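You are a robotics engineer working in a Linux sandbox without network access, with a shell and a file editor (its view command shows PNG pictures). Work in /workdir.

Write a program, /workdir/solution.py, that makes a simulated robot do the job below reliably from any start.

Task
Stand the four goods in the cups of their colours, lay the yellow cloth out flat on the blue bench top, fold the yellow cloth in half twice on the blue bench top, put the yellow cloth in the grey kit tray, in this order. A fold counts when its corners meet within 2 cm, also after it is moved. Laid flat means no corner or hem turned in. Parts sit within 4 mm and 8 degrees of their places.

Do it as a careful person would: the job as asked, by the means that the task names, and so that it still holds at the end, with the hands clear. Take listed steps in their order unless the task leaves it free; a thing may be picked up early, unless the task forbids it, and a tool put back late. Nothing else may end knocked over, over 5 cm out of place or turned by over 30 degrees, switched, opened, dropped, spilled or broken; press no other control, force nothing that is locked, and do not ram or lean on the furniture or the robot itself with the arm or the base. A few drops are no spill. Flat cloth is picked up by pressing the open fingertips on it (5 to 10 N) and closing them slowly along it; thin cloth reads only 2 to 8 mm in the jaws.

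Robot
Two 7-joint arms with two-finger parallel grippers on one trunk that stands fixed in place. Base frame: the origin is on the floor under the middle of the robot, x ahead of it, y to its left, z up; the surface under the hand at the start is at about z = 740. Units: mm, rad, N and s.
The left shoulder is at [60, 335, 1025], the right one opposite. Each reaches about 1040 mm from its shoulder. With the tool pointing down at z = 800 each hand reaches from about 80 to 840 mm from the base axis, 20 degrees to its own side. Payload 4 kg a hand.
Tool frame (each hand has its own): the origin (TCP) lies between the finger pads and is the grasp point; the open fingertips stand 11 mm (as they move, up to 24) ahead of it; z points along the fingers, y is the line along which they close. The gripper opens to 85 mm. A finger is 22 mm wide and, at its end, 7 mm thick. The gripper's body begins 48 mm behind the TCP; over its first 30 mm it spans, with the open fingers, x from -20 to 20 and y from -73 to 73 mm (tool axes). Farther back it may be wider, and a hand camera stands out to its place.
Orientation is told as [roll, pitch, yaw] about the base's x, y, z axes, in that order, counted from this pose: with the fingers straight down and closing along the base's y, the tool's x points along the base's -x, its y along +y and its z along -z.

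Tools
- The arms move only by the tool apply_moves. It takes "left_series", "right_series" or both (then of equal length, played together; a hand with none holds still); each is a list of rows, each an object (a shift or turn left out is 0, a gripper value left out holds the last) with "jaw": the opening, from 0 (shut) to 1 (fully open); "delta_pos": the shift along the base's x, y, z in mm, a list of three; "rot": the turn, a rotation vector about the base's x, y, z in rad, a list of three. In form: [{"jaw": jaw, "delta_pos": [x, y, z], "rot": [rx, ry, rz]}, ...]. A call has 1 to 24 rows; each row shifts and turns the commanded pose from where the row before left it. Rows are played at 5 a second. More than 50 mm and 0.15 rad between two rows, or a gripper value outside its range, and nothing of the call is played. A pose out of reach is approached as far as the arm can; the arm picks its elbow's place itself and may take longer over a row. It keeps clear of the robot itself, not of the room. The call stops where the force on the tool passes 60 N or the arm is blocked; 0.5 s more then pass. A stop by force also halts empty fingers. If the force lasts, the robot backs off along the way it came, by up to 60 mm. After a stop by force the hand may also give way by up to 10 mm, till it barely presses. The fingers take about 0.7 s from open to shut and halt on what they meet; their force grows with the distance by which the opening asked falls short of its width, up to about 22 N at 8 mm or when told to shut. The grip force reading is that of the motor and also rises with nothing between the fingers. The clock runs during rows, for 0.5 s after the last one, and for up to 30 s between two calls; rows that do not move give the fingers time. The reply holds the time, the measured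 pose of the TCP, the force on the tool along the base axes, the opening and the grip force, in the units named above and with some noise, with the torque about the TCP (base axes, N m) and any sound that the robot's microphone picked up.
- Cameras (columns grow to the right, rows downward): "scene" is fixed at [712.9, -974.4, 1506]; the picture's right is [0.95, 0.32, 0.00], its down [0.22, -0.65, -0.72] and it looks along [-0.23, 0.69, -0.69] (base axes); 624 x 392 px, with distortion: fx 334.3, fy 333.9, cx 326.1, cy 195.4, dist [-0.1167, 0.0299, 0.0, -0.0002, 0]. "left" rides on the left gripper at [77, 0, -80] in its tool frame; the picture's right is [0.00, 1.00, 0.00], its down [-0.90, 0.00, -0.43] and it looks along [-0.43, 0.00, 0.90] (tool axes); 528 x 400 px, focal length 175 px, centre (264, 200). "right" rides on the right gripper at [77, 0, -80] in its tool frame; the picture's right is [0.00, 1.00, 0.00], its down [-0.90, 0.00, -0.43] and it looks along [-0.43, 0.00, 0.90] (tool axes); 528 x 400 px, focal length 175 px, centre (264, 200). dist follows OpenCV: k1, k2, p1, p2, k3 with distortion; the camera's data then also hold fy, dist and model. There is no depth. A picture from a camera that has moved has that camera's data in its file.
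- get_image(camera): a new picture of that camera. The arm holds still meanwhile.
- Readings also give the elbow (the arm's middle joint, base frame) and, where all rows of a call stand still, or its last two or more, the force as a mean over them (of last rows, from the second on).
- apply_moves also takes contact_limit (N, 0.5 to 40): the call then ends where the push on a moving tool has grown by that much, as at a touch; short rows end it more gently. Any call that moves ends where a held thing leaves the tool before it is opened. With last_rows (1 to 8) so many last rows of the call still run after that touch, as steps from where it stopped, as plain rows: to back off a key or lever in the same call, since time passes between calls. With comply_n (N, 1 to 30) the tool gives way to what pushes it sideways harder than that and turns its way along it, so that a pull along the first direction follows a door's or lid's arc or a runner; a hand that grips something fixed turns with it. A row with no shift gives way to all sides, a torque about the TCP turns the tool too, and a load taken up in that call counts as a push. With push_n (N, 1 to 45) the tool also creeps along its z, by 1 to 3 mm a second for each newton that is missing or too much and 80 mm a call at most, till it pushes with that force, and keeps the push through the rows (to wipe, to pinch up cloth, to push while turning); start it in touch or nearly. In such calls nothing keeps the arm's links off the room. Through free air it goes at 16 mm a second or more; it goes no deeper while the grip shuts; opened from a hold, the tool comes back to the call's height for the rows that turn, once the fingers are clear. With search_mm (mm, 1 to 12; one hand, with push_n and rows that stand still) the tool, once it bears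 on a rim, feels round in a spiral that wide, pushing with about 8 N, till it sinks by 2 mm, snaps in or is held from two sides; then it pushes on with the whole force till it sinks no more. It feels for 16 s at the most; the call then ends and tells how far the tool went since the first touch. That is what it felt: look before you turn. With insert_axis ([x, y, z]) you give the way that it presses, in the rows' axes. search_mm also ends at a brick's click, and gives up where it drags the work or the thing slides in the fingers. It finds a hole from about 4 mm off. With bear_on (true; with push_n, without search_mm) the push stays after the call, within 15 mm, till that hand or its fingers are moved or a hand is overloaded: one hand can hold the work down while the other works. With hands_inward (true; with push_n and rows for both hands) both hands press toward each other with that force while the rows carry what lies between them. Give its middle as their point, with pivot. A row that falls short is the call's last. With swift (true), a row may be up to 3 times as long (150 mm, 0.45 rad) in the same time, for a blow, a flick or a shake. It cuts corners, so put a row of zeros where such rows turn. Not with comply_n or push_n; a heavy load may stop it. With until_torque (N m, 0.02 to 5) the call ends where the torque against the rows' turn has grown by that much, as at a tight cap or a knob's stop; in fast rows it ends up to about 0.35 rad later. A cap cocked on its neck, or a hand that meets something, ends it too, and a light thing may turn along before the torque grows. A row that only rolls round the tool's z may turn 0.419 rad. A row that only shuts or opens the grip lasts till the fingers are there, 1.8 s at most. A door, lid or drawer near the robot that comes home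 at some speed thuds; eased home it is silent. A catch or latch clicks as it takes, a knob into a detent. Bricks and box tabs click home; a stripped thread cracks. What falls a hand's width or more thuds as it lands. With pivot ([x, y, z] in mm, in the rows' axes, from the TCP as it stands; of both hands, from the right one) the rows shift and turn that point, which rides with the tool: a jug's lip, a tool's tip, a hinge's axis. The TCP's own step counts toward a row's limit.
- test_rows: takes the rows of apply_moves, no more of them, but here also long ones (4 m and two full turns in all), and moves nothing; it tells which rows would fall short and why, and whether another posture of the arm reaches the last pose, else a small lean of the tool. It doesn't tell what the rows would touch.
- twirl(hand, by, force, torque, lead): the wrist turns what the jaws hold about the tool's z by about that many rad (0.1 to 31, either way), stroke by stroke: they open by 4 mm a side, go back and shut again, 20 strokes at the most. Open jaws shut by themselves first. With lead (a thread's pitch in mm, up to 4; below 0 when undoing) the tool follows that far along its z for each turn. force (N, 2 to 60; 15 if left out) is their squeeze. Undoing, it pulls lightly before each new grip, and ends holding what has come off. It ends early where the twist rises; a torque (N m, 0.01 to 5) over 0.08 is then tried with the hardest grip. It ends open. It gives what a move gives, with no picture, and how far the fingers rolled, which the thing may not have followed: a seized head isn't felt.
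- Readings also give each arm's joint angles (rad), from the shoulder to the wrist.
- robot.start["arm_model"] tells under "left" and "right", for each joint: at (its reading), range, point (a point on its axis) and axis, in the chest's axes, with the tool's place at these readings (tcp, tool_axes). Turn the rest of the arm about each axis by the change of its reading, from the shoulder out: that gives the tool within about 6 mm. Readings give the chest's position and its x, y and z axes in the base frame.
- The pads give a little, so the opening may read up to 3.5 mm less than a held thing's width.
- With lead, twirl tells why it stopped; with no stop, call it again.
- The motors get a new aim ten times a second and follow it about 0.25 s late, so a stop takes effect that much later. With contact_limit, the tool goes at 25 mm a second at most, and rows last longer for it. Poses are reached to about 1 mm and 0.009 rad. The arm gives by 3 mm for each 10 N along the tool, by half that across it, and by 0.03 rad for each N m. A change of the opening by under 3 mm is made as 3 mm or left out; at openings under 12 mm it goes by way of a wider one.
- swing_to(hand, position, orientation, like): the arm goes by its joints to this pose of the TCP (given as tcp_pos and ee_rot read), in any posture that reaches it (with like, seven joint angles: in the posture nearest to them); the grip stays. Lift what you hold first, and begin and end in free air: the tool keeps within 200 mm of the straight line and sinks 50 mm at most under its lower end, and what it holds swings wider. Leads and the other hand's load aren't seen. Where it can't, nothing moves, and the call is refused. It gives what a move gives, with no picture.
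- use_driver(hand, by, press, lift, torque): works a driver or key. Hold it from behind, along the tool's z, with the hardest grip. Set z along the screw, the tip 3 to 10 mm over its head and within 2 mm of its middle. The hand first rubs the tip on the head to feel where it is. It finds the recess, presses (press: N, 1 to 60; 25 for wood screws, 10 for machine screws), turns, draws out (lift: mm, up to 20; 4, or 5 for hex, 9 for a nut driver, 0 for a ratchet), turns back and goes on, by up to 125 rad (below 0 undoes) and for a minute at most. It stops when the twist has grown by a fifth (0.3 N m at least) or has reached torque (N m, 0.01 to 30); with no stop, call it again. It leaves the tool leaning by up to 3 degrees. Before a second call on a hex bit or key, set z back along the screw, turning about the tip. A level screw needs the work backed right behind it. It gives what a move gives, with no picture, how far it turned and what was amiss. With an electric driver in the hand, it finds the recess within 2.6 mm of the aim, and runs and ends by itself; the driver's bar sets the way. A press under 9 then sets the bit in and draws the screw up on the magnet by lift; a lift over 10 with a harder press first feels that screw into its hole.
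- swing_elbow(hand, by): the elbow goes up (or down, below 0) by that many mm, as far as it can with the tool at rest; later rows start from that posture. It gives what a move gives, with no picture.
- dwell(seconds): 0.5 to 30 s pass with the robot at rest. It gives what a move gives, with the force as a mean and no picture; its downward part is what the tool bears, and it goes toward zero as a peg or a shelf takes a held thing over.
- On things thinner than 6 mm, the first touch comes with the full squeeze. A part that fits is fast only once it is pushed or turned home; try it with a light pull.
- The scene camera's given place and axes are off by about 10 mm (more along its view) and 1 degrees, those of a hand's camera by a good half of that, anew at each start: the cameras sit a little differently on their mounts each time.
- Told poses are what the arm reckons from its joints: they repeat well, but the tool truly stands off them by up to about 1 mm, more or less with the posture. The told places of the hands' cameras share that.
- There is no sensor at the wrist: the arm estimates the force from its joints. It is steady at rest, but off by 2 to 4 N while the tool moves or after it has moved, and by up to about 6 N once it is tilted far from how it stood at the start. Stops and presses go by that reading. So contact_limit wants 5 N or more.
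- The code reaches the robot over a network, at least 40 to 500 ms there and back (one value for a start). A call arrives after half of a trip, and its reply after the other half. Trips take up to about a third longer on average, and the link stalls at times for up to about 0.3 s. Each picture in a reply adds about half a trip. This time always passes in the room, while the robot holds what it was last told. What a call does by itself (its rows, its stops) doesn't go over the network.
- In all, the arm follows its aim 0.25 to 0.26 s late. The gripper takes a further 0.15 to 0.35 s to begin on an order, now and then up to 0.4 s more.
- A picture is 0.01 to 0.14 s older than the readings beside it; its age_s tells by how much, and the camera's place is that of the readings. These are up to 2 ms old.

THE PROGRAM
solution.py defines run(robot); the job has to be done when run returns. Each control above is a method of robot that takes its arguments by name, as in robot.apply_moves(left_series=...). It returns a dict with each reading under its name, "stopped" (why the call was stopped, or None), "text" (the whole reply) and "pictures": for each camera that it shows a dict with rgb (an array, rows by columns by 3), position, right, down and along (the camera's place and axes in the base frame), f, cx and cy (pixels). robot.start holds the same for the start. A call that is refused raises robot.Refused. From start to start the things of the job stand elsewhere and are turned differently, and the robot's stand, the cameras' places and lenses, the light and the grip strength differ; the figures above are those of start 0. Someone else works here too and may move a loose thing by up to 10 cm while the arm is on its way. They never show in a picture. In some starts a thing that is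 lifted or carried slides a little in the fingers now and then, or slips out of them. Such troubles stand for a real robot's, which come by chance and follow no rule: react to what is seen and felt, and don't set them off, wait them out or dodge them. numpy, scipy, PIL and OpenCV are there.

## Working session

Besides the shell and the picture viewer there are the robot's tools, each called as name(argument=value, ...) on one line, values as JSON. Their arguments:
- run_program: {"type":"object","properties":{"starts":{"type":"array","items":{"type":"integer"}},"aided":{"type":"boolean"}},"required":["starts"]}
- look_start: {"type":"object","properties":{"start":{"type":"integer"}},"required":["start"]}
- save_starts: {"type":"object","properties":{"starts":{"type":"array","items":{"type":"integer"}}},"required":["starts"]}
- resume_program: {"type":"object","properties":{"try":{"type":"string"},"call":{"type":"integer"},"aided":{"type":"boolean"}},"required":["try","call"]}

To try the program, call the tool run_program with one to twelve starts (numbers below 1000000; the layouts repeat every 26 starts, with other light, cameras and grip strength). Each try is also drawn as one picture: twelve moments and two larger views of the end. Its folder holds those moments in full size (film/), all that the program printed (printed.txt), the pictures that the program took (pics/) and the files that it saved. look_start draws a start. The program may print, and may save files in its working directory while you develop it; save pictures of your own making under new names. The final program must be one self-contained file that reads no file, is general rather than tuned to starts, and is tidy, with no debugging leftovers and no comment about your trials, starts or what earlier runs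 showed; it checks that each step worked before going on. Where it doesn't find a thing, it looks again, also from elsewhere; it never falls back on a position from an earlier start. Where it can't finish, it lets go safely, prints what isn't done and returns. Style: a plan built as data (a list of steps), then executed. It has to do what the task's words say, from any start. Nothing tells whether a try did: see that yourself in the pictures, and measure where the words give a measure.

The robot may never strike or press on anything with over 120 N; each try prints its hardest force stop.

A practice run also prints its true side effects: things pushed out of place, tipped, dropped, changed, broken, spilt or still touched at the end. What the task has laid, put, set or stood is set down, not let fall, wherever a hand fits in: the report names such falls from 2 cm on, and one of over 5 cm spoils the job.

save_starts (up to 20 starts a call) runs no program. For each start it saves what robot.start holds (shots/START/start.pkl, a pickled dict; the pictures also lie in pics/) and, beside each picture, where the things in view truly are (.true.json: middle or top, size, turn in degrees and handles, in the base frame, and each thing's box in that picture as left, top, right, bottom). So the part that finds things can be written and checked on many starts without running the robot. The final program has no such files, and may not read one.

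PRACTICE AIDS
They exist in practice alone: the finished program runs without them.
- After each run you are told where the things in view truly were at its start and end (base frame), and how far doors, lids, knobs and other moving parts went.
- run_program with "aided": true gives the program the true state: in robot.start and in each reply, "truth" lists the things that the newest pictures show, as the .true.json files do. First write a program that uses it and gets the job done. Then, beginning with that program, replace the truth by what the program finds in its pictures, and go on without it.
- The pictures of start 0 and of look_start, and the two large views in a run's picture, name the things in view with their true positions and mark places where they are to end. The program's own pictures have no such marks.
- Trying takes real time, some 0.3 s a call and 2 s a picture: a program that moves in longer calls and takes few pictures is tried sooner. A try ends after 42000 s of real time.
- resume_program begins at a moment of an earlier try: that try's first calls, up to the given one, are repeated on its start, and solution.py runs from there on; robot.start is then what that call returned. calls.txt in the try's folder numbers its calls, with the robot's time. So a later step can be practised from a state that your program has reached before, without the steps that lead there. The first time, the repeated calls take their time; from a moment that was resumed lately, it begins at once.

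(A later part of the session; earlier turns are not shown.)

```bash
cd /workdir; ls; wc -l solution.py; cmp solution.py solution_run111.py && echo same; grep -n "PATIENCE" src/*.py
```

```text
__pycache__
dev
exp
pics
runs
shots
solution.py
solution_run109.py
solution_run110.py
solution_run111.py
src
src_ctx10a
src_ctx11a
src_ctx12
src_ctx16
src_ctx18a
src_ctx19a
src_ctx21a
src_ctx21b
src_ctx22a
src_ctx23a
src_ctx24a
src_ctx25a
src_ctx26a
src_ctx26q
src_ctx27a
src_ctx28a
src_ctx28b
src_ctx29
src_ctx30
src_ctx30a
src_ctx5
src_ctx7a
src_ctx8a
src_ctx9a
start0
view
2924 solution.py
same
src/90_plan.py:19:PATIENCE = 3000.0    # seconds after which it is also given up rather than going back
src/90_plan.py:58:        if failures[index] == step.tries or (back and job.arms.state["t"] > PATIENCE):
```

```bash
cd /workdir; cat src/90_plan.py; grep -n "def arch_legs" -A40 src/76_fold.py
```

```text
# ---------------------------------------------------------------- the plan

def stand_clear(job):
    """Check that the goods still stand in their cups, and take the hands away."""
    check_cups(job)
    if len(job.seated) < len(GOODS):
        stand_goods(job)
    park(job)


def leave_cloth(job):
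    free_hands(job)
    look_at_cloth(job)


# After trouble in a step, the hands let go by its release and it is tried again. If the cloth is spoilt or the trouble
# comes again, the plan goes on so many steps back. It is given up once a step has used up its tries.
Step = namedtuple("Step", "title action release back tries")
PATIENCE = 3000.0    # seconds after which it is also given up rather than going back

PLAN = [
    Step("find the bench and the tray", get_bearings, Job.unwind, back=0, tries=3),
    Step("stand the four goods in their cups", stand_goods, free_carrier, back=0, tries=3),
    Step("lay the cloth out flat", spread_cloth, free_hands, back=0, tries=3),
    Step("fold the cloth in half", fold_once, leave_cloth, back=1, tries=7),
    Step("fold the cloth in half again", fold_again, leave_cloth, back=2, tries=7),
    Step("see that the corners meet", check_on_bench, leave_cloth, back=3, tries=7),
    Step("put the cloth in the tray", stow_cloth, leave_cloth, back=4, tries=7),
    Step("check the tray and stand clear", stand_clear, free_carrier, back=0, tries=2),
]


def attempt(action, job):
    """Carry out an action. Returns the trouble that it ran into, or None."""
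    try:
        action(job)
    except Trouble as trouble:
        return trouble
    except (ArithmeticError, IndexError, ValueError, cv2.error) as error:
        return Spoilt(f"what was seen makes no sense ({error})")
    return None


def run(robot):
    job, index, failures, repeating = Job(robot), 0, [0] * len(PLAN), False
    while index < len(PLAN):
        step = PLAN[index]
        trouble = attempt(step.action, job)
        if trouble is None:
            note(f"Done: {step.title} (at {job.arms.state['t']:.0f} s).")
            index, repeating = index + 1, False
            continue
        note(f"Could not {step.title}: {trouble}.")
        attempt(step.release, job)
        failures[index] += 1
        repeating = not (repeating or isinstance(trouble, Spoilt))
        back = 0 if repeating else step.back
        if failures[index] == step.tries or (back and job.arms.state["t"] > PATIENCE):
            attempt(park, job)
            note("Not done: " + "; ".join(step.title for step in PLAN[index:]) + ".")
            return
        index -= back
333:def arch_legs(sheet, starts):
334-    """The legs on which the hands take the near corners from these places over to the far ones, turning them
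335-    upside down. The cloth lands somewhat toward its open side, which they allow for."""
336-    skew = heading(sheet.axis)
337-    edges = ((sheet.near_crease, sheet.far_crease), (sheet.near_open, sheet.far_open))
338-    trips = np.array([((near + far - 2 * start) @ unit(far - near) + 6) * unit(far - near) + 10 * across(sheet.axis)
339-                      for start, (near, far) in zip(starts, edges)])
340-    return [carrying(starts + share * trips, BENCH_Z + height, rolled, slack, skew, skew,
341-                     (np.interp(share, (0, 0.33, 0.68, 0.95), (0, 0.45, 0.45, 0.7)), SLOPE))
342-            for share, height, rolled, slack in ARCH]
343-
344-
345-def edge_comfort(job, sheet):
346-    """How well the hands can take the near corners of cloth that lies like this, and turn them over. The left one
347-    pinches best when it stands upright; of good places, those nearer to the tray are better."""
348-    grip, pinching = sheet.fed(FEED).crease_grip(*SCOOPS[0][:2])
349-    under = [aslant(at(sheet.bite(job.bench) + [-12, y], BENCH_Z), 50.0) for y in (-55, 0)]
350-    legs = arch_legs(sheet.fed(FEED), np.array([grip.xy + grip.draw, sheet.bite(job.bench)]))
351-    taking = min(15.0, 3 * cloth_room(job, np.array(sheet) + [70, 0]).min(), 3 * clearance(job, under),
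352-                 *(ease("right", pose.pos, pose.rot) for pose in under))
353-    turning = min(3 * clearance(job, [leg[hand] for leg in legs for hand in HANDS]),
354-                  *(ease(hand, leg[hand].pos, leg[hand].rot) + 30 for leg in legs for hand in HANDS))
355-    return min(taking - 0.02 * sheet.near_open[1], turning) - 60 * slant(pinching)
356-
357-
358-def fold_again(job):
359-    """Take both near corners, carry them over and lay them on the far ones."""
360-    sheet = take_corner(job, *present_corner(job, CLOTH), 1.9)
361-    carry_corners(job, arch_legs(sheet, take_crease(job, sheet)))
362-    slip_out(job)
363-    job.go({"right": Pose(at(SLOPING_PLACE, job.arms.pos("right")[2]))})
364-    job.cloth_place, job.crease = sheet.middle + CLOTH / 4 * sheet.axis, -sheet.axis
365-    look_at_cloth(job, "folded")
366-
367-
368-def check_on_bench(job):
369-    """Turn the folded cloth's open corner toward the robot, and see that its layers lie on each other.
370-    Rumples, which can hide a stray corner, show by their shadows."""
371-    check_folds(job.cloth, CLOTH / 2, 20.0)
372-    turn_cloth(job, best_place(job, CLOTH / 2))
373-    shadows = shaded_area(job.views[-1], job.cloth)
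```

```bash
cd /workdir; ls -t runs | head -12; printf 'def run(robot):\n    print("clock check")\n' > solution.py
```

```text
111_start219
111_start221
111_start224
111_start216
111_start215
111_start222
111_start223
111_start214
111_start220
111_start217
110_start206
110_start218
```

resume_program(try="111_start214", call=1)

```text
start 214: the program ran to its end; ended at 1 s after 0 calls; force stops 0; side effects: none; picture: runs/112_start214/film.png
truly, at the start (base frame, mm): teal spray bottle middle [492.0, -139.0, 794.0], turned -84.0 degrees; orange keyboard brush middle [713.0, -96.0, 779.0], turned 71.0 degrees; red air blower middle [514.0, -10.0, 796.0], turned 30.0 degrees; purple swab tube middle [562.0, -79.0, 786.0], turned -69.0 degrees; yellow cloth middle [478.0, 134.0, 766.0], its own corners [[439.0, 101.0, 741.0], [524.0, 48.0, 743.0], [441.0, 47.0, 766.0], [475.0, 258.0, 741.0]], 19% lying open; blue bench top top [555.0, -5.0, 740.0], turned -90.0 degrees; grey kit tray top [429.0, -295.0, 744.0], turned -90.0 degrees; grey kit tray middle [465.0, -295.0, 755.0], turned -90.0 degrees
truly, at the end (base frame, mm): teal spray bottle middle [492.0, -139.0, 794.0], turned -84.0 degrees; orange keyboard brush middle [713.0, -96.0, 779.0], turned 71.0 degrees; red air blower middle [514.0, -10.0, 796.0], turned 30.0 degrees; purple swab tube middle [562.0, -79.0, 786.0], turned -69.0 degrees; yellow cloth middle [478.0, 134.0, 766.0], its own corners [[439.0, 101.0, 741.0], [524.0, 48.0, 743.0], [441.0, 47.0, 766.0], [475.0, 258.0, 741.0]], 19% lying open; blue bench top top [555.0, -5.0, 740.0], turned -90.0 degrees; grey kit tray top [429.0, -295.0, 744.0], turned -90.0 degrees; grey kit tray middle [465.0, -295.0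, 755.0], turned -90.0 degrees
clock check
```

```bash
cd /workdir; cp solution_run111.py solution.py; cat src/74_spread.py
```

```text
# ---------------------------------------------------------------- spreading the cloth

# One lift and lay: by a "tip" alone, by the two ends of the "length", or by the corners of an "edge";
# a "turn" is a lift by two opposite sides after which the cloth is laid the other side up.
Lift = namedtuple("Lift", "kind hold lay")


def tip_grip(outline, index, opening=48.0):
    """A grip that closes across a tip of the outline."""
    tip = outline.points[index]
    flanks = outline.points[(index + np.r_[-22:-8, 9:23]) % len(outline.points)]
    inward = unit(flanks.mean(0) - tip)
    return Grip(tip + 26 * inward, heading(inward), opening)


def flank_grip(outline, index, partner, opening):
    """A grip on the edge beside a tip, on the side that lies farther from the line to the partner tip."""
    points = outline.points
    flanks = [points[(index + way * np.array([26, 36, 46])) % len(points)][::way] for way in (1, -1)]
    axis = unit(points[partner] - points[index])
    before, place, after = max(flanks, key=lambda flank: abs(cross(axis, flank[1] - points[index])))
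    inward = across(unit(after - before))
    return Grip(place + 12 * inward, heading(inward), opening)


def corner_grip(outline, index, partner, opening):
    """A grip at a corner that closes along the edge toward the partner corner, with the inner finger at rest."""
    if outline.angles(50.0)[index] < 1.2:
        return tip_grip(outline, index)
    corner = outline.points[index]
    edge = unit(outline.points[partner] - corner)
    inward = across(edge) * np.sign(cross(edge, outline.middle - corner))
    xy = corner + edge * (opening / 2 + 5) + 11 * inward
    for _ in range(20):
        inner, outer = (outline.depth(xy + side * opening / 2 * edge) for side in (1, -1))
        if inner < 8:
            xy = xy + 1.5 * inward
        elif outer < 4:
            xy = xy + 1.5 * edge
    return Grip(xy, heading(inward), opening, opening / 2 * edge)


def edge_pairs(outline, last):
    """Pairs of corners, as (cost, first, second), ordered by how much they look like the ends of one of the
    cloth's own edges. What trailed in the last lay hung lowest, so it is a true corner."""
    points, angles = outline.points, outline.angles(30.0)
    ahead = points @ last.lay.direction if last else np.zeros(len(points))
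    ahead = (ahead - ahead.min()) / (200 if outline.spread > 0.92 else 15)
    pairs = []
    for first, second in itertools.permutations(outline.corners, 2):
        chord = points[second] - points[first]
        offsets = cross(outline.between(first, second) - points[first], unit(chord))
        if 210 < norm(chord) < 345 and offsets.max() < 70:
            cost = max(CLOTH - 5 - norm(chord), 3 * (norm(chord) - CLOTH - 8), 0) / 25
            cost += offsets.max() / 12 - offsets.min() / 25 + ahead[[first, second]].min()
            bluntness = np.maximum(np.abs(angles[[first, second]] - np.pi / 2) - 0.2, 0).sum()
            pairs.append((cost + bluntness * (2 if outline.spread > 0.6 else 1), first, second))
    return sorted(pairs)


def has_side_hem(outline, line):
    """Whether nearly flat cloth is narrower along a line than across it. Such a hem stays turned in while the cloth
    hangs from that line, so the cloth is laid askew, for the hands to reach one of its long edges next."""
    sides = np.roll(outline.sides, -outline.side_toward(across(line)))
    return outline.spread > 0.88 and sides[::2].mean() < sides[1::2].mean() - 15


def lift_by_two(job, kind, grips):
    """The lift by two grips, laid sideways on, or None if the arms cannot make it."""
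    def lays_for(hold):
        body = cross(along(hold.heading), job.cloth.middle - hold.middle)
        signs = [np.sign(body) * (1 if kind == "turn" else -1)] if abs(body) > 40 else [1, -1]
        length = 230.0 if kind == "turn" else 295 * min(1.0, 295 / hold.span)
        width, angles, drags = max(hold.span, CLOTH), [0, 0.3, -0.3], []
        if kind == "edge" and has_side_hem(job.cloth, along(hold.heading)):
            angles = [0.75, -0.75, 0.5, -0.5]
        elif kind == "edge" and job.cloth.spread > 0.8 and -1 in signs:
            drags = plan_drags(job, width, 305.0, (60, 35))
        headings = np.pi / 2 + np.array(angles)
        return drags + plan_landings(job, headings, hold.span, width, length, [460, 400, 340], signs)

    hold, lay, comfort = best_hold(job, grips, lays_for)
    debug("comfort", comfort)
    return Lift(kind, hold, lay) if comfort > 0 and hold.span > 165 else None


def side_grips(outline, k, share, inset, opening):
    """Grips that close along side k, at a share of its length, and along the opposite side, straight across."""
    return [Grip(point + inset * inward, heading(inward), opening)
            for point, inward in (outline.side_point(k, share), outline.side_point((k + 2) % 4, 1 - share))]


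def lift_to_turn(job, way, opening):
    """The lift that turns the cloth over. It leaves a wide flap with the corner that lies in this direction on top."""
    k = job.cloth.corner_toward(way)
    options = sorted([(k, 0.22), ((k - 1) % 4, 0.78)], key=lambda side: abs(job.cloth.side_point(*side)[1][0]))
    lifts = (lift_by_two(job, "turn", side_grips(job.cloth, *side, 12.0, opening)) for side in options)
    return next(filter(None, lifts), None)


def lift_by_edge(job, last, limit, opening):
    outline = job.cloth
    for cost, first, second in edge_pairs(outline, last)[:4]:
        debug("pair", cost, outline.points[first].round(), outline.points[second].round())
        grips = [corner_grip(outline, first, second, opening), corner_grip(outline, second, first, opening)]
        lift = cost < limit and lift_by_two(job, "edge", grips)
        if lift:
            lift.hold.slack = np.clip(CLOTH - 8 - norm(outline.points[first] - outline.points[second]), 0, 14)
            return lift
    return None


def lift_by_length(job, last, opening):
    """One grip is taken beside the blunter end, so that the two free corners do not come to lie on each other."""
    outline, points = job.cloth, job.cloth.points
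    distances = np.linalg.norm(points[:, None] - points, axis=2)
    ends = np.unravel_index(distances.argmax(), distances.shape)
    if distances.max() < 290:
        return None
    if last.kind == "tip":
        sharp, blunt = sorted(ends, key=lambda end: -points[end] @ last.lay.direction)
    else:
        sharp, blunt = sorted(ends, key=lambda end: outline.angles(60.0)[end])
    second = flank_grip(outline, blunt, sharp, opening) if distances.max() > 350 else tip_grip(outline, blunt)
    return lift_by_two(job, "length", [tip_grip(outline, sharp), second])


def lift_by_tip(job, last, opening, skip):
    """The lift by the tip that trailed last, else by another one, else by a place within the outline,
    leaving out so many that have failed. Folded cloth is first taken by the corner of its top layer alone."""
    outline = job.cloth
    merits = np.linalg.norm(outline.points - outline.middle, axis=1) - 12 * outline.angles(24.0)
    if last:
        merits -= outline.points @ last.lay.direction
    tips = sorted({*outline.corners, merits.argmax()}, key=lambda index: -merits[index])
    grips = [tip_grip(outline, index, opening) for index in tips[:4]]
    grips += [Grip((point + outline.middle) / 2, job.tray.yaw + twist, opening)
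              for point in [outline.middle, *outline.points[tips[:4]]] for twist in (0, np.pi / 2)]
    if job.loose_corner is not None and outline.spread < 0.33:
        inward = unit(outline.middle - job.loose_corner)
        grips[:0] = [Grip(job.loose_corner + inset * inward, heading(inward), opening - 12) for inset in (45, 70, 95)]
    lays = plan_landings(job, [0.0, -0.5], 0.0, 220, 410.0, [490, 450, 410], [1])
    holds = (best_hold(job, [grip], lambda _: lays) for grip in grips if outline.depth(grip.xy) > 0)
    lifts = list(itertools.islice((Lift("tip", hold, lay) for hold, lay, comfort in holds if comfort > -5), skip + 1))
    if not lifts:
        raise Trouble("the cloth lies out of reach")
    return lifts[skip % len(lifts)]


def next_lift(job, history, misses, blunt):
    """Choose how to lift the cloth next. Hung from one tip, it shows a true corner; hung by its length, a second
    one next to it; hung by these two, it opens. A narrow grip takes the top layer alone but may miss."""
    spread, last, kinds = job.cloth.spread, (history or [None])[-1], [lift.kind for lift in history]
    opening = (44.0 if spread > 0.85 else 40.0 if spread > 0.56 else 36.0) + 5 * min(misses, 4)
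    lift = blunt and lift_to_turn(job, blunt[0], opening)
    patience = 9 if spread > 0.8 else 6
    if spread > 0.56 and kinds[-patience:] != ["edge"] * patience or kinds[-1:] == ["length"]:
        lift = lift or lift_by_edge(job, last, 9.0, opening)
    elif kinds[-1:] != ["edge"]:
        lift = lift_by_edge(job, last, 1.2, opening)
    # Where the first rounds have not opened the cloth, it is hung from two tips in turn.
    second_tip = kinds.count("tip") > 2 and kinds[-1] == "tip" != kinds[-2]
    if not lift and kinds[-1:] != ["length"] and "tip" in kinds[-3:] and not second_tip:
        lift = lift_by_length(job, last, opening)
    return lift or lift_by_tip(job, last, (40.0 if kinds.count("tip") > 1 else 48.0) + 6 * min(misses, 5), misses // 2)


def spread_cloth(job):
    """Lift and lay the cloth, each time by better corners, and smooth it until it lies flat and ready to fold."""
    history, misses = [], 0
    for _ in range(40):
        try:
            look_at_cloth(job)
            last = history[-1] if history else None
            turns, blunt = [lift.kind for lift in history].count("turn"), None
            if not last or last.kind != "turn":
                blunt = smooth_cloth(job, last.lay.direction if last else along(0.0), UPRIGHT + max(turns - 1, 0))
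            if blunt == [] and plan_first_fold(job):
                return
            lift = next_lift(job, history, misses, blunt)
            debug_hold(lift.hold, lift.lay, lift.kind)
            if not pinch(job, lift.hold):
                misses += 1
                continue
            hang_and_lay(job, lift.hold, lift.lay)
            open_hands(job, {hand: SIDE[hand] * norm(grip.draw) * along(lift.lay.heading)
                             for hand, grip in lift.hold.grips.items()}, 56.0)
            history, misses, job.loose_corner = history + [lift], 0, None
            job.cloth_place = lift.lay.end - (205 if lift.kind == "tip" else 140) * lift.lay.direction
        except Trouble as trouble:
            note(f"The cloth needs another try: {trouble}.")
            free_hands(job)
            history, misses = [], misses + 1
            if misses > 7:
                break
    raise Trouble("the cloth does not lie flat")
```

```bash
cd /workdir; sed -n 290,520p src/76_fold.py
```

```text
    for inset, depth, push in SCOOPS:
        grip, pose = sheet.crease_grip(inset, depth, job.cloth)
        job.go(hovering({"left": pose}))
        lower_hands(job, {"left": pose})
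        if gather(job, {"left": grip}, push):
            debug_look(job, "left", "pinched")
            return np.array([job.arms.tip(hand)[:2] for hand in HANDS])
        glance(job, sheet)
    slip_out(job, ["right"])
    raise Trouble("the fingers missed the crease")


def slip_out(job, hands=HANDS):
    """Open sloping hands a little, without moving their lower fingers, and draw these out from under the cloth."""
    here = {hand: job.pose(hand) for hand in hands}
    loose = {hand: Pose(pos + 7 * rot[:, 1] * np.sign(rot[2, 1]), rot, jaw + 14)
             for hand, (pos, rot, jaw) in here.items()}
    out = {hand: pos - 42 * unit(rot[:, 2] + 0.15 * UP) for hand, (pos, rot, _) in loose.items()}
    debug_look(job, "right left", "down")
    job.go(loose, {"rows": 3})
    job.draw_back({**{hand: Pose(out[hand]) for hand in hands}, "step": 10})
    debug_look(job, "right", "out")
    job.draw_back({hand: Pose(out[hand] + 60 * UP) for hand in hands})
    debug_look(job, "right", "up")
    job.go({hand: job.rise(hand)[hand] for hand in hands})


def carrying(tips, height, rolled, slack, skew, bearing, slopes):
    """The leg to where the hands hold the near corners at these tips, rolled over by a share of half a turn and leaning
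    outward by their slopes. The cloth pointed along the skew when they took it, and now points along the bearing."""
    side, veer = across(along(bearing)), bearing - skew + rolled * max(2 * skew, -0.6)
    left, right = at(tips + np.outer([-slack / 2, slack / 2], side), height)
    return {"left": reaching("left", left + 4 * UP, bearing + (1 + 0.9 * rolled) * np.pi, 0.0, -slopes[0] * side),
            "right": reaching("right", right, (1 - rolled) * np.pi + veer, 0.0, slopes[1] * across(along(veer))),
            "step": 20}


def carry_corners(job, legs):
    job.go(*legs, {})
    if len(holding(job)) < 2:
        raise Spoilt("the cloth slipped out of the fingers")


def arch_legs(sheet, starts):
    """The legs on which the hands take the near corners from these places over to the far ones, turning them
    upside down. The cloth lands somewhat toward its open side, which they allow for."""
    skew = heading(sheet.axis)
    edges = ((sheet.near_crease, sheet.far_crease), (sheet.near_open, sheet.far_open))
    trips = np.array([((near + far - 2 * start) @ unit(far - near) + 6) * unit(far - near) + 10 * across(sheet.axis)
                      for start, (near, far) in zip(starts, edges)])
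    return [carrying(starts + share * trips, BENCH_Z + height, rolled, slack, skew, skew,
                     (np.interp(share, (0, 0.33, 0.68, 0.95), (0, 0.45, 0.45, 0.7)), SLOPE))
            for share, height, rolled, slack in ARCH]


def edge_comfort(job, sheet):
    """How well the hands can take the near corners of cloth that lies like this, and turn them over. The left one
    pinches best when it stands upright; of good places, those nearer to the tray are better."""
    grip, pinching = sheet.fed(FEED).crease_grip(*SCOOPS[0][:2])
    under = [aslant(at(sheet.bite(job.bench) + [-12, y], BENCH_Z), 50.0) for y in (-55, 0)]
    legs = arch_legs(sheet.fed(FEED), np.array([grip.xy + grip.draw, sheet.bite(job.bench)]))
    taking = min(15.0, 3 * cloth_room(job, np.array(sheet) + [70, 0]).min(), 3 * clearance(job, under),
                 *(ease("right", pose.pos, pose.rot) for pose in under))
    turning = min(3 * clearance(job, [leg[hand] for leg in legs for hand in HANDS]),
                  *(ease(hand, leg[hand].pos, leg[hand].rot) + 30 for leg in legs for hand in HANDS))
    return min(taking - 0.02 * sheet.near_open[1], turning) - 60 * slant(pinching)


def fold_again(job):
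    """Take both near corners, carry them over and lay them on the far ones."""
    sheet = take_corner(job, *present_corner(job, CLOTH), 1.9)
    carry_corners(job, arch_legs(sheet, take_crease(job, sheet)))
    slip_out(job)
    job.go({"right": Pose(at(SLOPING_PLACE, job.arms.pos("right")[2]))})
    job.cloth_place, job.crease = sheet.middle + CLOTH / 4 * sheet.axis, -sheet.axis
    look_at_cloth(job, "folded")


def check_on_bench(job):
    """Turn the folded cloth's open corner toward the robot, and see that its layers lie on each other.
    Rumples, which can hide a stray corner, show by their shadows."""
    check_folds(job.cloth, CLOTH / 2, 20.0)
    turn_cloth(job, best_place(job, CLOTH / 2))
    shadows = shaded_area(job.views[-1], job.cloth)
    check_corners(job, job.cloth, across(job.crease) - job.crease, BENCH_Z)
    if shadows > 300:
        raise Spoilt("the folded cloth is rumpled")


def stow_bearing(job):
    """The heading along the tray's sides that is nearest to straight ahead."""
    return wrap(4 * job.tray.yaw) / 4


def plan_stow(job, sheet, starts):
    """The legs on which the hands lift the folded cloth by its near corners, and those on which they lay it in the
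    tray. There they lean outward as far as the tray and the goods leave room, so that these corners come down flat."""
    def descent(aside, slopes):
        offsets = turned(starts - sheet.middle, -skew) * [-1, 1] + [0, aside]
        ends = job.tray.point(CLOTH_BAY, 0) + turned(offsets, bearing)
        lowest = np.interp(slopes, (0.55, 0.9), (14, 32))
        return [carrying(ends + ahead * along(bearing), TRAY_FLOOR_Z + np.maximum(height, lowest), rolled, slack,
                         skew, bearing, (slopes[0], np.interp(height, (28, 190), (slopes[1], SLOPE))))
                for ahead, height, rolled, slack in DESCENT]

    def merit(option):
        aside, slopes = option
        legs = descent(aside, slopes)
        room = clearance(job, [leg[hand]._replace(jaw=10.0) for leg in legs for hand in HANDS])
        eases = [ease(hand, leg[hand].pos, leg[hand].rot) for leg in legs for hand in HANDS]
        eases += [200 * (posture(hand, leg[hand].pos, leg[hand].rot).bend - 0.55) for leg in legs for hand in HANDS]
        eases += [roll_room(hand, [leg[hand] for leg in ascent + legs]) for hand in HANDS]
        gap = arm_gap({hand: legs[-1][hand] for hand in HANDS})
        return min(0.0, 3 * room + 10, 2 * gap - 50, *eases) + 10 * slopes[0] + 20 * slopes[1] - 0.3 * abs(aside - 8)

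    skew, bearing = heading(sheet.axis), stow_bearing(job)
    ascent = [carrying(starts + ahead * sheet.axis, BENCH_Z + height, rolled, slack, skew, skew, (0.6 * rolled, SLOPE))
              for ahead, height, rolled, slack in ASCENT]
    leans = itertools.product((0.7, 0.55, 0.3, 0.1), (0.9, 0.72, 0.55, 0.3, 0.1))
    aside, slopes = max(itertools.product((8, 0, 16), leans), key=merit)
    debug("stow", (aside, slopes), merit((aside, slopes)))
    return ascent, descent(aside, slopes)


def carry_to_tray(job):
    """Take the folded cloth by its near corners, lift it and lay it in the tray's bay."""
    sheet, feed = present_corner(job, CLOTH / 2)
    park(job)
    find_tray(job)
    sheet = take_corner(job, sheet, feed, 3.1)
    ascent, descent = plan_stow(job, sheet, take_crease(job, sheet))
    carry_corners(job, ascent)
    debug_look(job, "right left", "hanging")
    job.cloth_place = job.tray.point(CLOTH_BAY, 0)
    carry_corners(job, descent[:2] + [{"rows": 3}])
    debug_look(job, "right", "over")
    carry_corners(job, descent[2:])
    slip_out(job)
    job.go({"left": PARKED["left"]})


def stow_cloth(job):
    """Put the folded cloth in the tray, and check that all of it lies there, still folded."""
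    if job.tray.distance(job.cloth.middle) > 0:
        carry_to_tray(job)
    bay = job.tray.point(CLOTH_BAY, 0)
    view = job.look_from("right", viewpoint("right", bay, 930.0, facing("right", bay, 2.9)))
    outline, _ = trace_cloth(view, TRAY_FLOOR_Z + 5)
    debug_tell(job, "stowed", outline)
    if not outline or job.tray.distance(outline.points).max() > 0:
        raise Spoilt("the cloth is not all in the tray")
    check_corners(job, outline, turned([1, -1], stow_bearing(job)), TRAY_FLOOR_Z)
```

```bash
cd /workdir; cat src/73_smooth.py
```

```text
# ---------------------------------------------------------------- smoothing the cloth with the fingertips

# By how much a corner falls short of a right angle's tip, at most, if it lies flat, and if only its tip stands up.
SHARP, UPRIGHT = 5.0, 7.0


def stroke_poses(hand, way, yaw):
    """Poses of one orientation with the shut fingertips just above the places along a way."""
    rot = max((reaching(hand, at(xy, BENCH_Z), yaw) for xy in way), key=slant).rot
    return [Pose(at(xy, BENCH_Z + 5) - rot[:, 2] * fingertip(0.0), rot, 0.0) for xy in way]


def stroke_options(job, hand, way):
    """The hand's poses along a way at its three best yaws, as (comfort, poses)."""
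    options = []
    for twist in np.arange(8) * np.pi / 4:
        poses = stroke_poses(hand, way, heading(way[-1] - way[0]) + twist)
        comfort = min(30.0, 3 * clearance(job, poses), *(ease(hand, pose.pos, pose.rot) for pose in poses))
        options.append((comfort - 6 * abs(np.cos(twist)) - 25 * slant(poses[0]) - 100 * (comfort < 0), poses))
    return sorted(options, key=lambda option: -option[0])[:3]


def plan_strokes(job, ways):
    """Share two ways out to the hands and turn each hand as suits it best. Returns the comfort and the poses."""
    options = []
    for order in itertools.permutations(ways):
        choices = [stroke_options(job, hand, way) for hand, way in zip(HANDS, order)]
        for (first, left), (second, right) in itertools.product(*choices):
            pairs = [dict(zip(HANDS, poses)) for poses in zip(left, right)]
            gap = min(map(arm_gap, pairs + [hovering(pairs[0]), hovering(pairs[-1])]))
            options.append((first + second + min(gap, 20) - 100 * (gap < 0), {"left": left, "right": right}))
    return max(options, key=lambda option: option[0])


def start_stroke(job, way, push):
    """Touch the cloth at the start of a way with the shut fingertips of the hand that suits it best. Returns that hand
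    and its poses along the way at the height of the touch."""
    comfort, hand, poses = max(((comfort - 20 * arm_cost, hand, poses) for arm_cost, hand in enumerate(HANDS)
                                for comfort, poses in stroke_options(job, hand, way)), key=lambda option: option[0])
    if comfort < -50:
        return None, []
    debug_stroke({hand: poses}, push)
    approach(job, {hand: poses[0]})
    job.go({hand: Pose(), "rows": 3}, push_n=push)
    return hand, [pose._replace(pos=pose.pos + job.arms.pos(hand) - poses[0].pos) for pose in poses]


def end_stroke(job, poses):
    job.go({**{hand: Pose(job.arms.pos(hand) + 40 * UP) for hand in poses}, "step": 20}, hovering(poses))
    look_at_cloth(job)


def tug(job, k):
    """Press a fingertip on the very tip of the cloth's corner k and draw it outward, which opens a pleat behind it."""
    outline = job.cloth
    outward = unit(outline.frame[k] - outline.middle)
    tip = outline.points[np.argmax(outline.points @ outward)]
    hand, poses = start_stroke(job, [tip - 2 * outward, outline.frame[k] + 14 * outward], 4.0)
    if hand:
        job.go({hand: poses[1], "step": 8}, push_n=4.0)
        end_stroke(job, {hand: poses[1]})


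def brush(job, k):
    """Sweep a fingertip outward just above the cloth's corner k, which turns a flap on top of it out,
    and press that flat."""
    corner, gap = job.cloth.frame[k], job.cloth.corner_gaps[k]
    way = [corner + depth * unit(job.cloth.middle - corner) for depth in (2 * gap + 28, 12, 2)]
    hand, poses = start_stroke(job, way, 3.0)
    if hand:
        start, end, tip = (Pose(pose.pos + 3 * UP) for pose in poses)
        job.go({hand: start}, {hand: end, "step": 8})
        job.go({hand: tip, "rows": 4}, push_n=5.0)
        end_stroke(job, {hand: poses[2]})


def plan_unhook(job, hinge, outward, opening):
    """The hand that best pinches a flap at its hinge, and its poses: open, shut, and along an arc over the cloth."""
    def comfort(option):
        hand, poses = option
        room = clearance(job, poses + [Pose(poses[1].pos + at(20 * outward, 0.0), poses[1].rot, 20.0)])
        return (min(30.0, 6 * room, roll_room(hand, poses), *(ease(hand, pose.pos, pose.rot) for pose in poses))
                - 60 * slant(poses[0]) - 10 * (hand == "right"))

    def poses_for(hand, yaw):
        rot = max((reaching(hand, tip, yaw, level=True) for tip in tips), key=slant).rot
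        return [Pose(tip - rot[:, 2] * fingertip(jaw), rot, jaw) for tip, jaw in zip(tips, [opening] + [0.0] * 7)]

    tips = [at(hinge - (opening / 2 - 1) * outward, BENCH_Z + 5)]
    tips += [at(hinge - 55 * (1 - np.cos(angle)) * outward, BENCH_Z + 5 + 48 * np.sin(angle))
             for angle in np.linspace(0, 3.0, 7)]
    yaws = heading(outward) + np.array([np.pi / 2, -np.pi / 2])
    option = max(((hand, poses_for(hand, yaw)) for hand in HANDS for yaw in yaws), key=comfort)
    return option if comfort(option) > -45 else (None, [])


def unhook(job, k):
    """Take the crease out of a small flap on top of the cloth's corner k by bending it the other way: sweep the flap up
    between the fingers, peel the corner back by it, press it down there and lay it out again."""
    outward = unit(job.cloth.frame[k] - job.cloth.middle)
    hinge = job.cloth.frame[k] + ((job.cloth.points - job.cloth.frame[k]) @ outward).max() * outward
    hand, poses = plan_unhook(job, hinge, outward, norm(job.cloth.frame[k] - hinge) + 16)
    if not hand:
        return
    debug_stroke({hand: poses})
    approach(job, {hand: poses[0]}, {hand: poses[-1]})
    job.go({hand: Pose(), "rows": 5}, push_n=push_reading(job, [hand], 3.0))
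    offset = (job.arms.pos(hand)[2] + 2.5 - poses[0].pos[2]) * UP
    start, shut, *arc = (pose._replace(pos=pose.pos + offset) for pose in poses)
    job.go(*({hand: Pose(start.pos + share * (shut.pos - start.pos), None, (1 - share) * start.jaw)}
             for share in np.linspace(0, 1, 5)), {"rows": 4})
    debug_look(job, hand, "hook1")
    job.go(*({hand: pose, "step": 15} for pose in arc))
    job.go({hand: Pose(), "rows": 6}, push_n=push_reading(job, [hand], 6.0))
    job.go(*({hand: pose, "step": 15} for pose in arc[::-1] + [Pose(shut.pos + at(6 * outward, 3.0))]))
    open_hands(job, {hand: 14 * outward}, 20.0)
    look_at_cloth(job)


def corner_spot(outline, k, depth):
    """The place nearest to the frame's corner k that lies this deep inside the outline."""
    corner = outline.frame[k % 4]
    grid = corner + np.stack(np.meshgrid(*[np.arange(-120.0, 121, 3)] * 2), -1).reshape(-1, 2)
    for xy in grid[np.argsort(np.linalg.norm(grid - corner, axis=1))]:
        if outline.depth(xy) >= depth:
            return xy
    return outline.middle


def plan_tow(job, outline, k):
    """Poses for both hands that draw the cloth away by the corners of side k, or None if there is no room for it."""
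    first, second = (corner_spot(outline, k + j, 15.0) for j in (0, 1))
    edge = unit(second - first)
    outward = -across(edge)
    wider = np.clip((CLOTH - 35 - norm(second - first)) / 2, 0, 10) * edge
    for distance in (90.0, 65.0, 40.0):
        if cloth_room(job, outline.frame[[k, (k + 1) % 4]] + distance * outward).min() > -12:
            ways = [[xy, xy + distance / 2 * outward + side * wider, xy + distance * outward + side * wider]
                    for xy, side in ((first, -1), (second, 1))]
            comfort, poses = plan_strokes(job, ways)
            if comfort > -50:
                return poses
    return None


def tow(job, k):
    """Press the shut fingertips on the corners of side k and draw the cloth along, which straightens what trails."""
    arms, poses = job.arms, plan_tow(job, job.cloth, k)
    if not poses:
        return
    debug_stroke(poses)
    approach(job, {hand: path[0] for hand, path in poses.items()})
    job.go({**{hand: Pose() for hand in HANDS}, "rows": 3}, push_n=4.5)
    shifts = {hand: arms.pos(hand) - path[0].pos for hand, path in poses.items()}
    legs = [{hand: Pose(path[k].pos + shifts[hand]) for hand, path in poses.items()} for k in (1, 2)]
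    job.go(*({**leg, "step": 12} for leg in legs), push_n=4.5)
    job.cloth_place = job.cloth.middle + (poses["left"][-1].pos - poses["left"][0].pos)[:2]
    end_stroke(job, {hand: path[-1] for hand, path in poses.items()})


def is_square(outline):
    """Whether the outline is the cloth's whole square, with no hem turned in."""
    debug("square?", outline.spread, outline.sides, outline.corner_gaps, outline.raggedness)
    return (outline.spread > 0.97 and outline.sides.min() > CLOTH - 11
            and outline.raggedness < 5 + 0.7 * outline.corner_gaps.max())


def shortfall(job, k):
    """By how much the cloth's corner k is blunt; unless it plainly is, look at it closely."""
    if job.cloth.corner_gaps[k] > 14:
        return job.cloth.corner_gaps[k]
    xy = np.minimum(job.cloth.frame[k], [job.bench.far - 100, job.bench.left - 170])
    job.shift(with_parked({"left": overhead(xy, 240)}))
    gap = bluntness(job.look("left"), job.cloth, k)
    debug_corner(job, k, gap)
    return gap


def make_room(job, corner):
    """Tow the cloth away from the tray or from the bench's edge, if it lies too close for work on this corner."""
    if job.tray.distance(corner) < 55:
        tow(job, job.cloth.side_toward(along(np.pi / 2)))
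    elif job.cloth.frame[:, 0].min() < job.bench.near + 12:
        tow(job, job.cloth.side_toward(along(0.0)))


def open_corner(job, way):
    """Work on the corner that lies in a direction until it is sharp, repeating a remedy only while things improve.
    Returns by how much it stays blunt."""
    before = {}
    while True:
        k = job.cloth.corner_toward(way)
        gap = shortfall(job, k)
        tip = np.argmax(job.cloth.points @ (job.cloth.frame[k] - job.cloth.middle))
        pointed = minimum_filter1d(job.cloth.angles(10.0), 5, mode="wrap")[tip] < 2.25
        suits = {tug: pointed and unhook not in before, brush: gap > 14, unhook: 6.5 < gap < 24}
        remedy = next((each for each in suits if suits[each] and gap < before.get(each, np.inf) - 2), None)
        if not remedy or not SHARP < gap < 36:
            return gap
        before[remedy] = gap
        make_room(job, job.cloth.frame[k])
        remedy(job, job.cloth.corner_toward(way))


def smooth_cloth(job, direction, tolerance):
    """Tow the cloth against the direction of its lay, to the sides and forward while that may help, and open its
    corners. Returns the directions of the corners that stay turned in, or None if it needs another lay anyway."""
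    for _ in range(2):
        for way, least in zip((-direction, across(direction), -across(direction), direction), (0.72, 0.85, 0.88, 0.9)):
            if is_square(job.cloth) or job.cloth.spread < least:
                break
            k = job.cloth.side_toward(way)
            if job.cloth.corner_gaps[[k, (k + 1) % 4]].max() < 26:
                tow(job, k)
        if job.cloth.spread < 0.91 or job.cloth.corner_gaps.max() > 36:
            return None
        blunt = [way for way in job.cloth.frame - job.cloth.middle if open_corner(job, way) > tolerance]
        if blunt or is_square(job.cloth):
            return blunt
    return None
```

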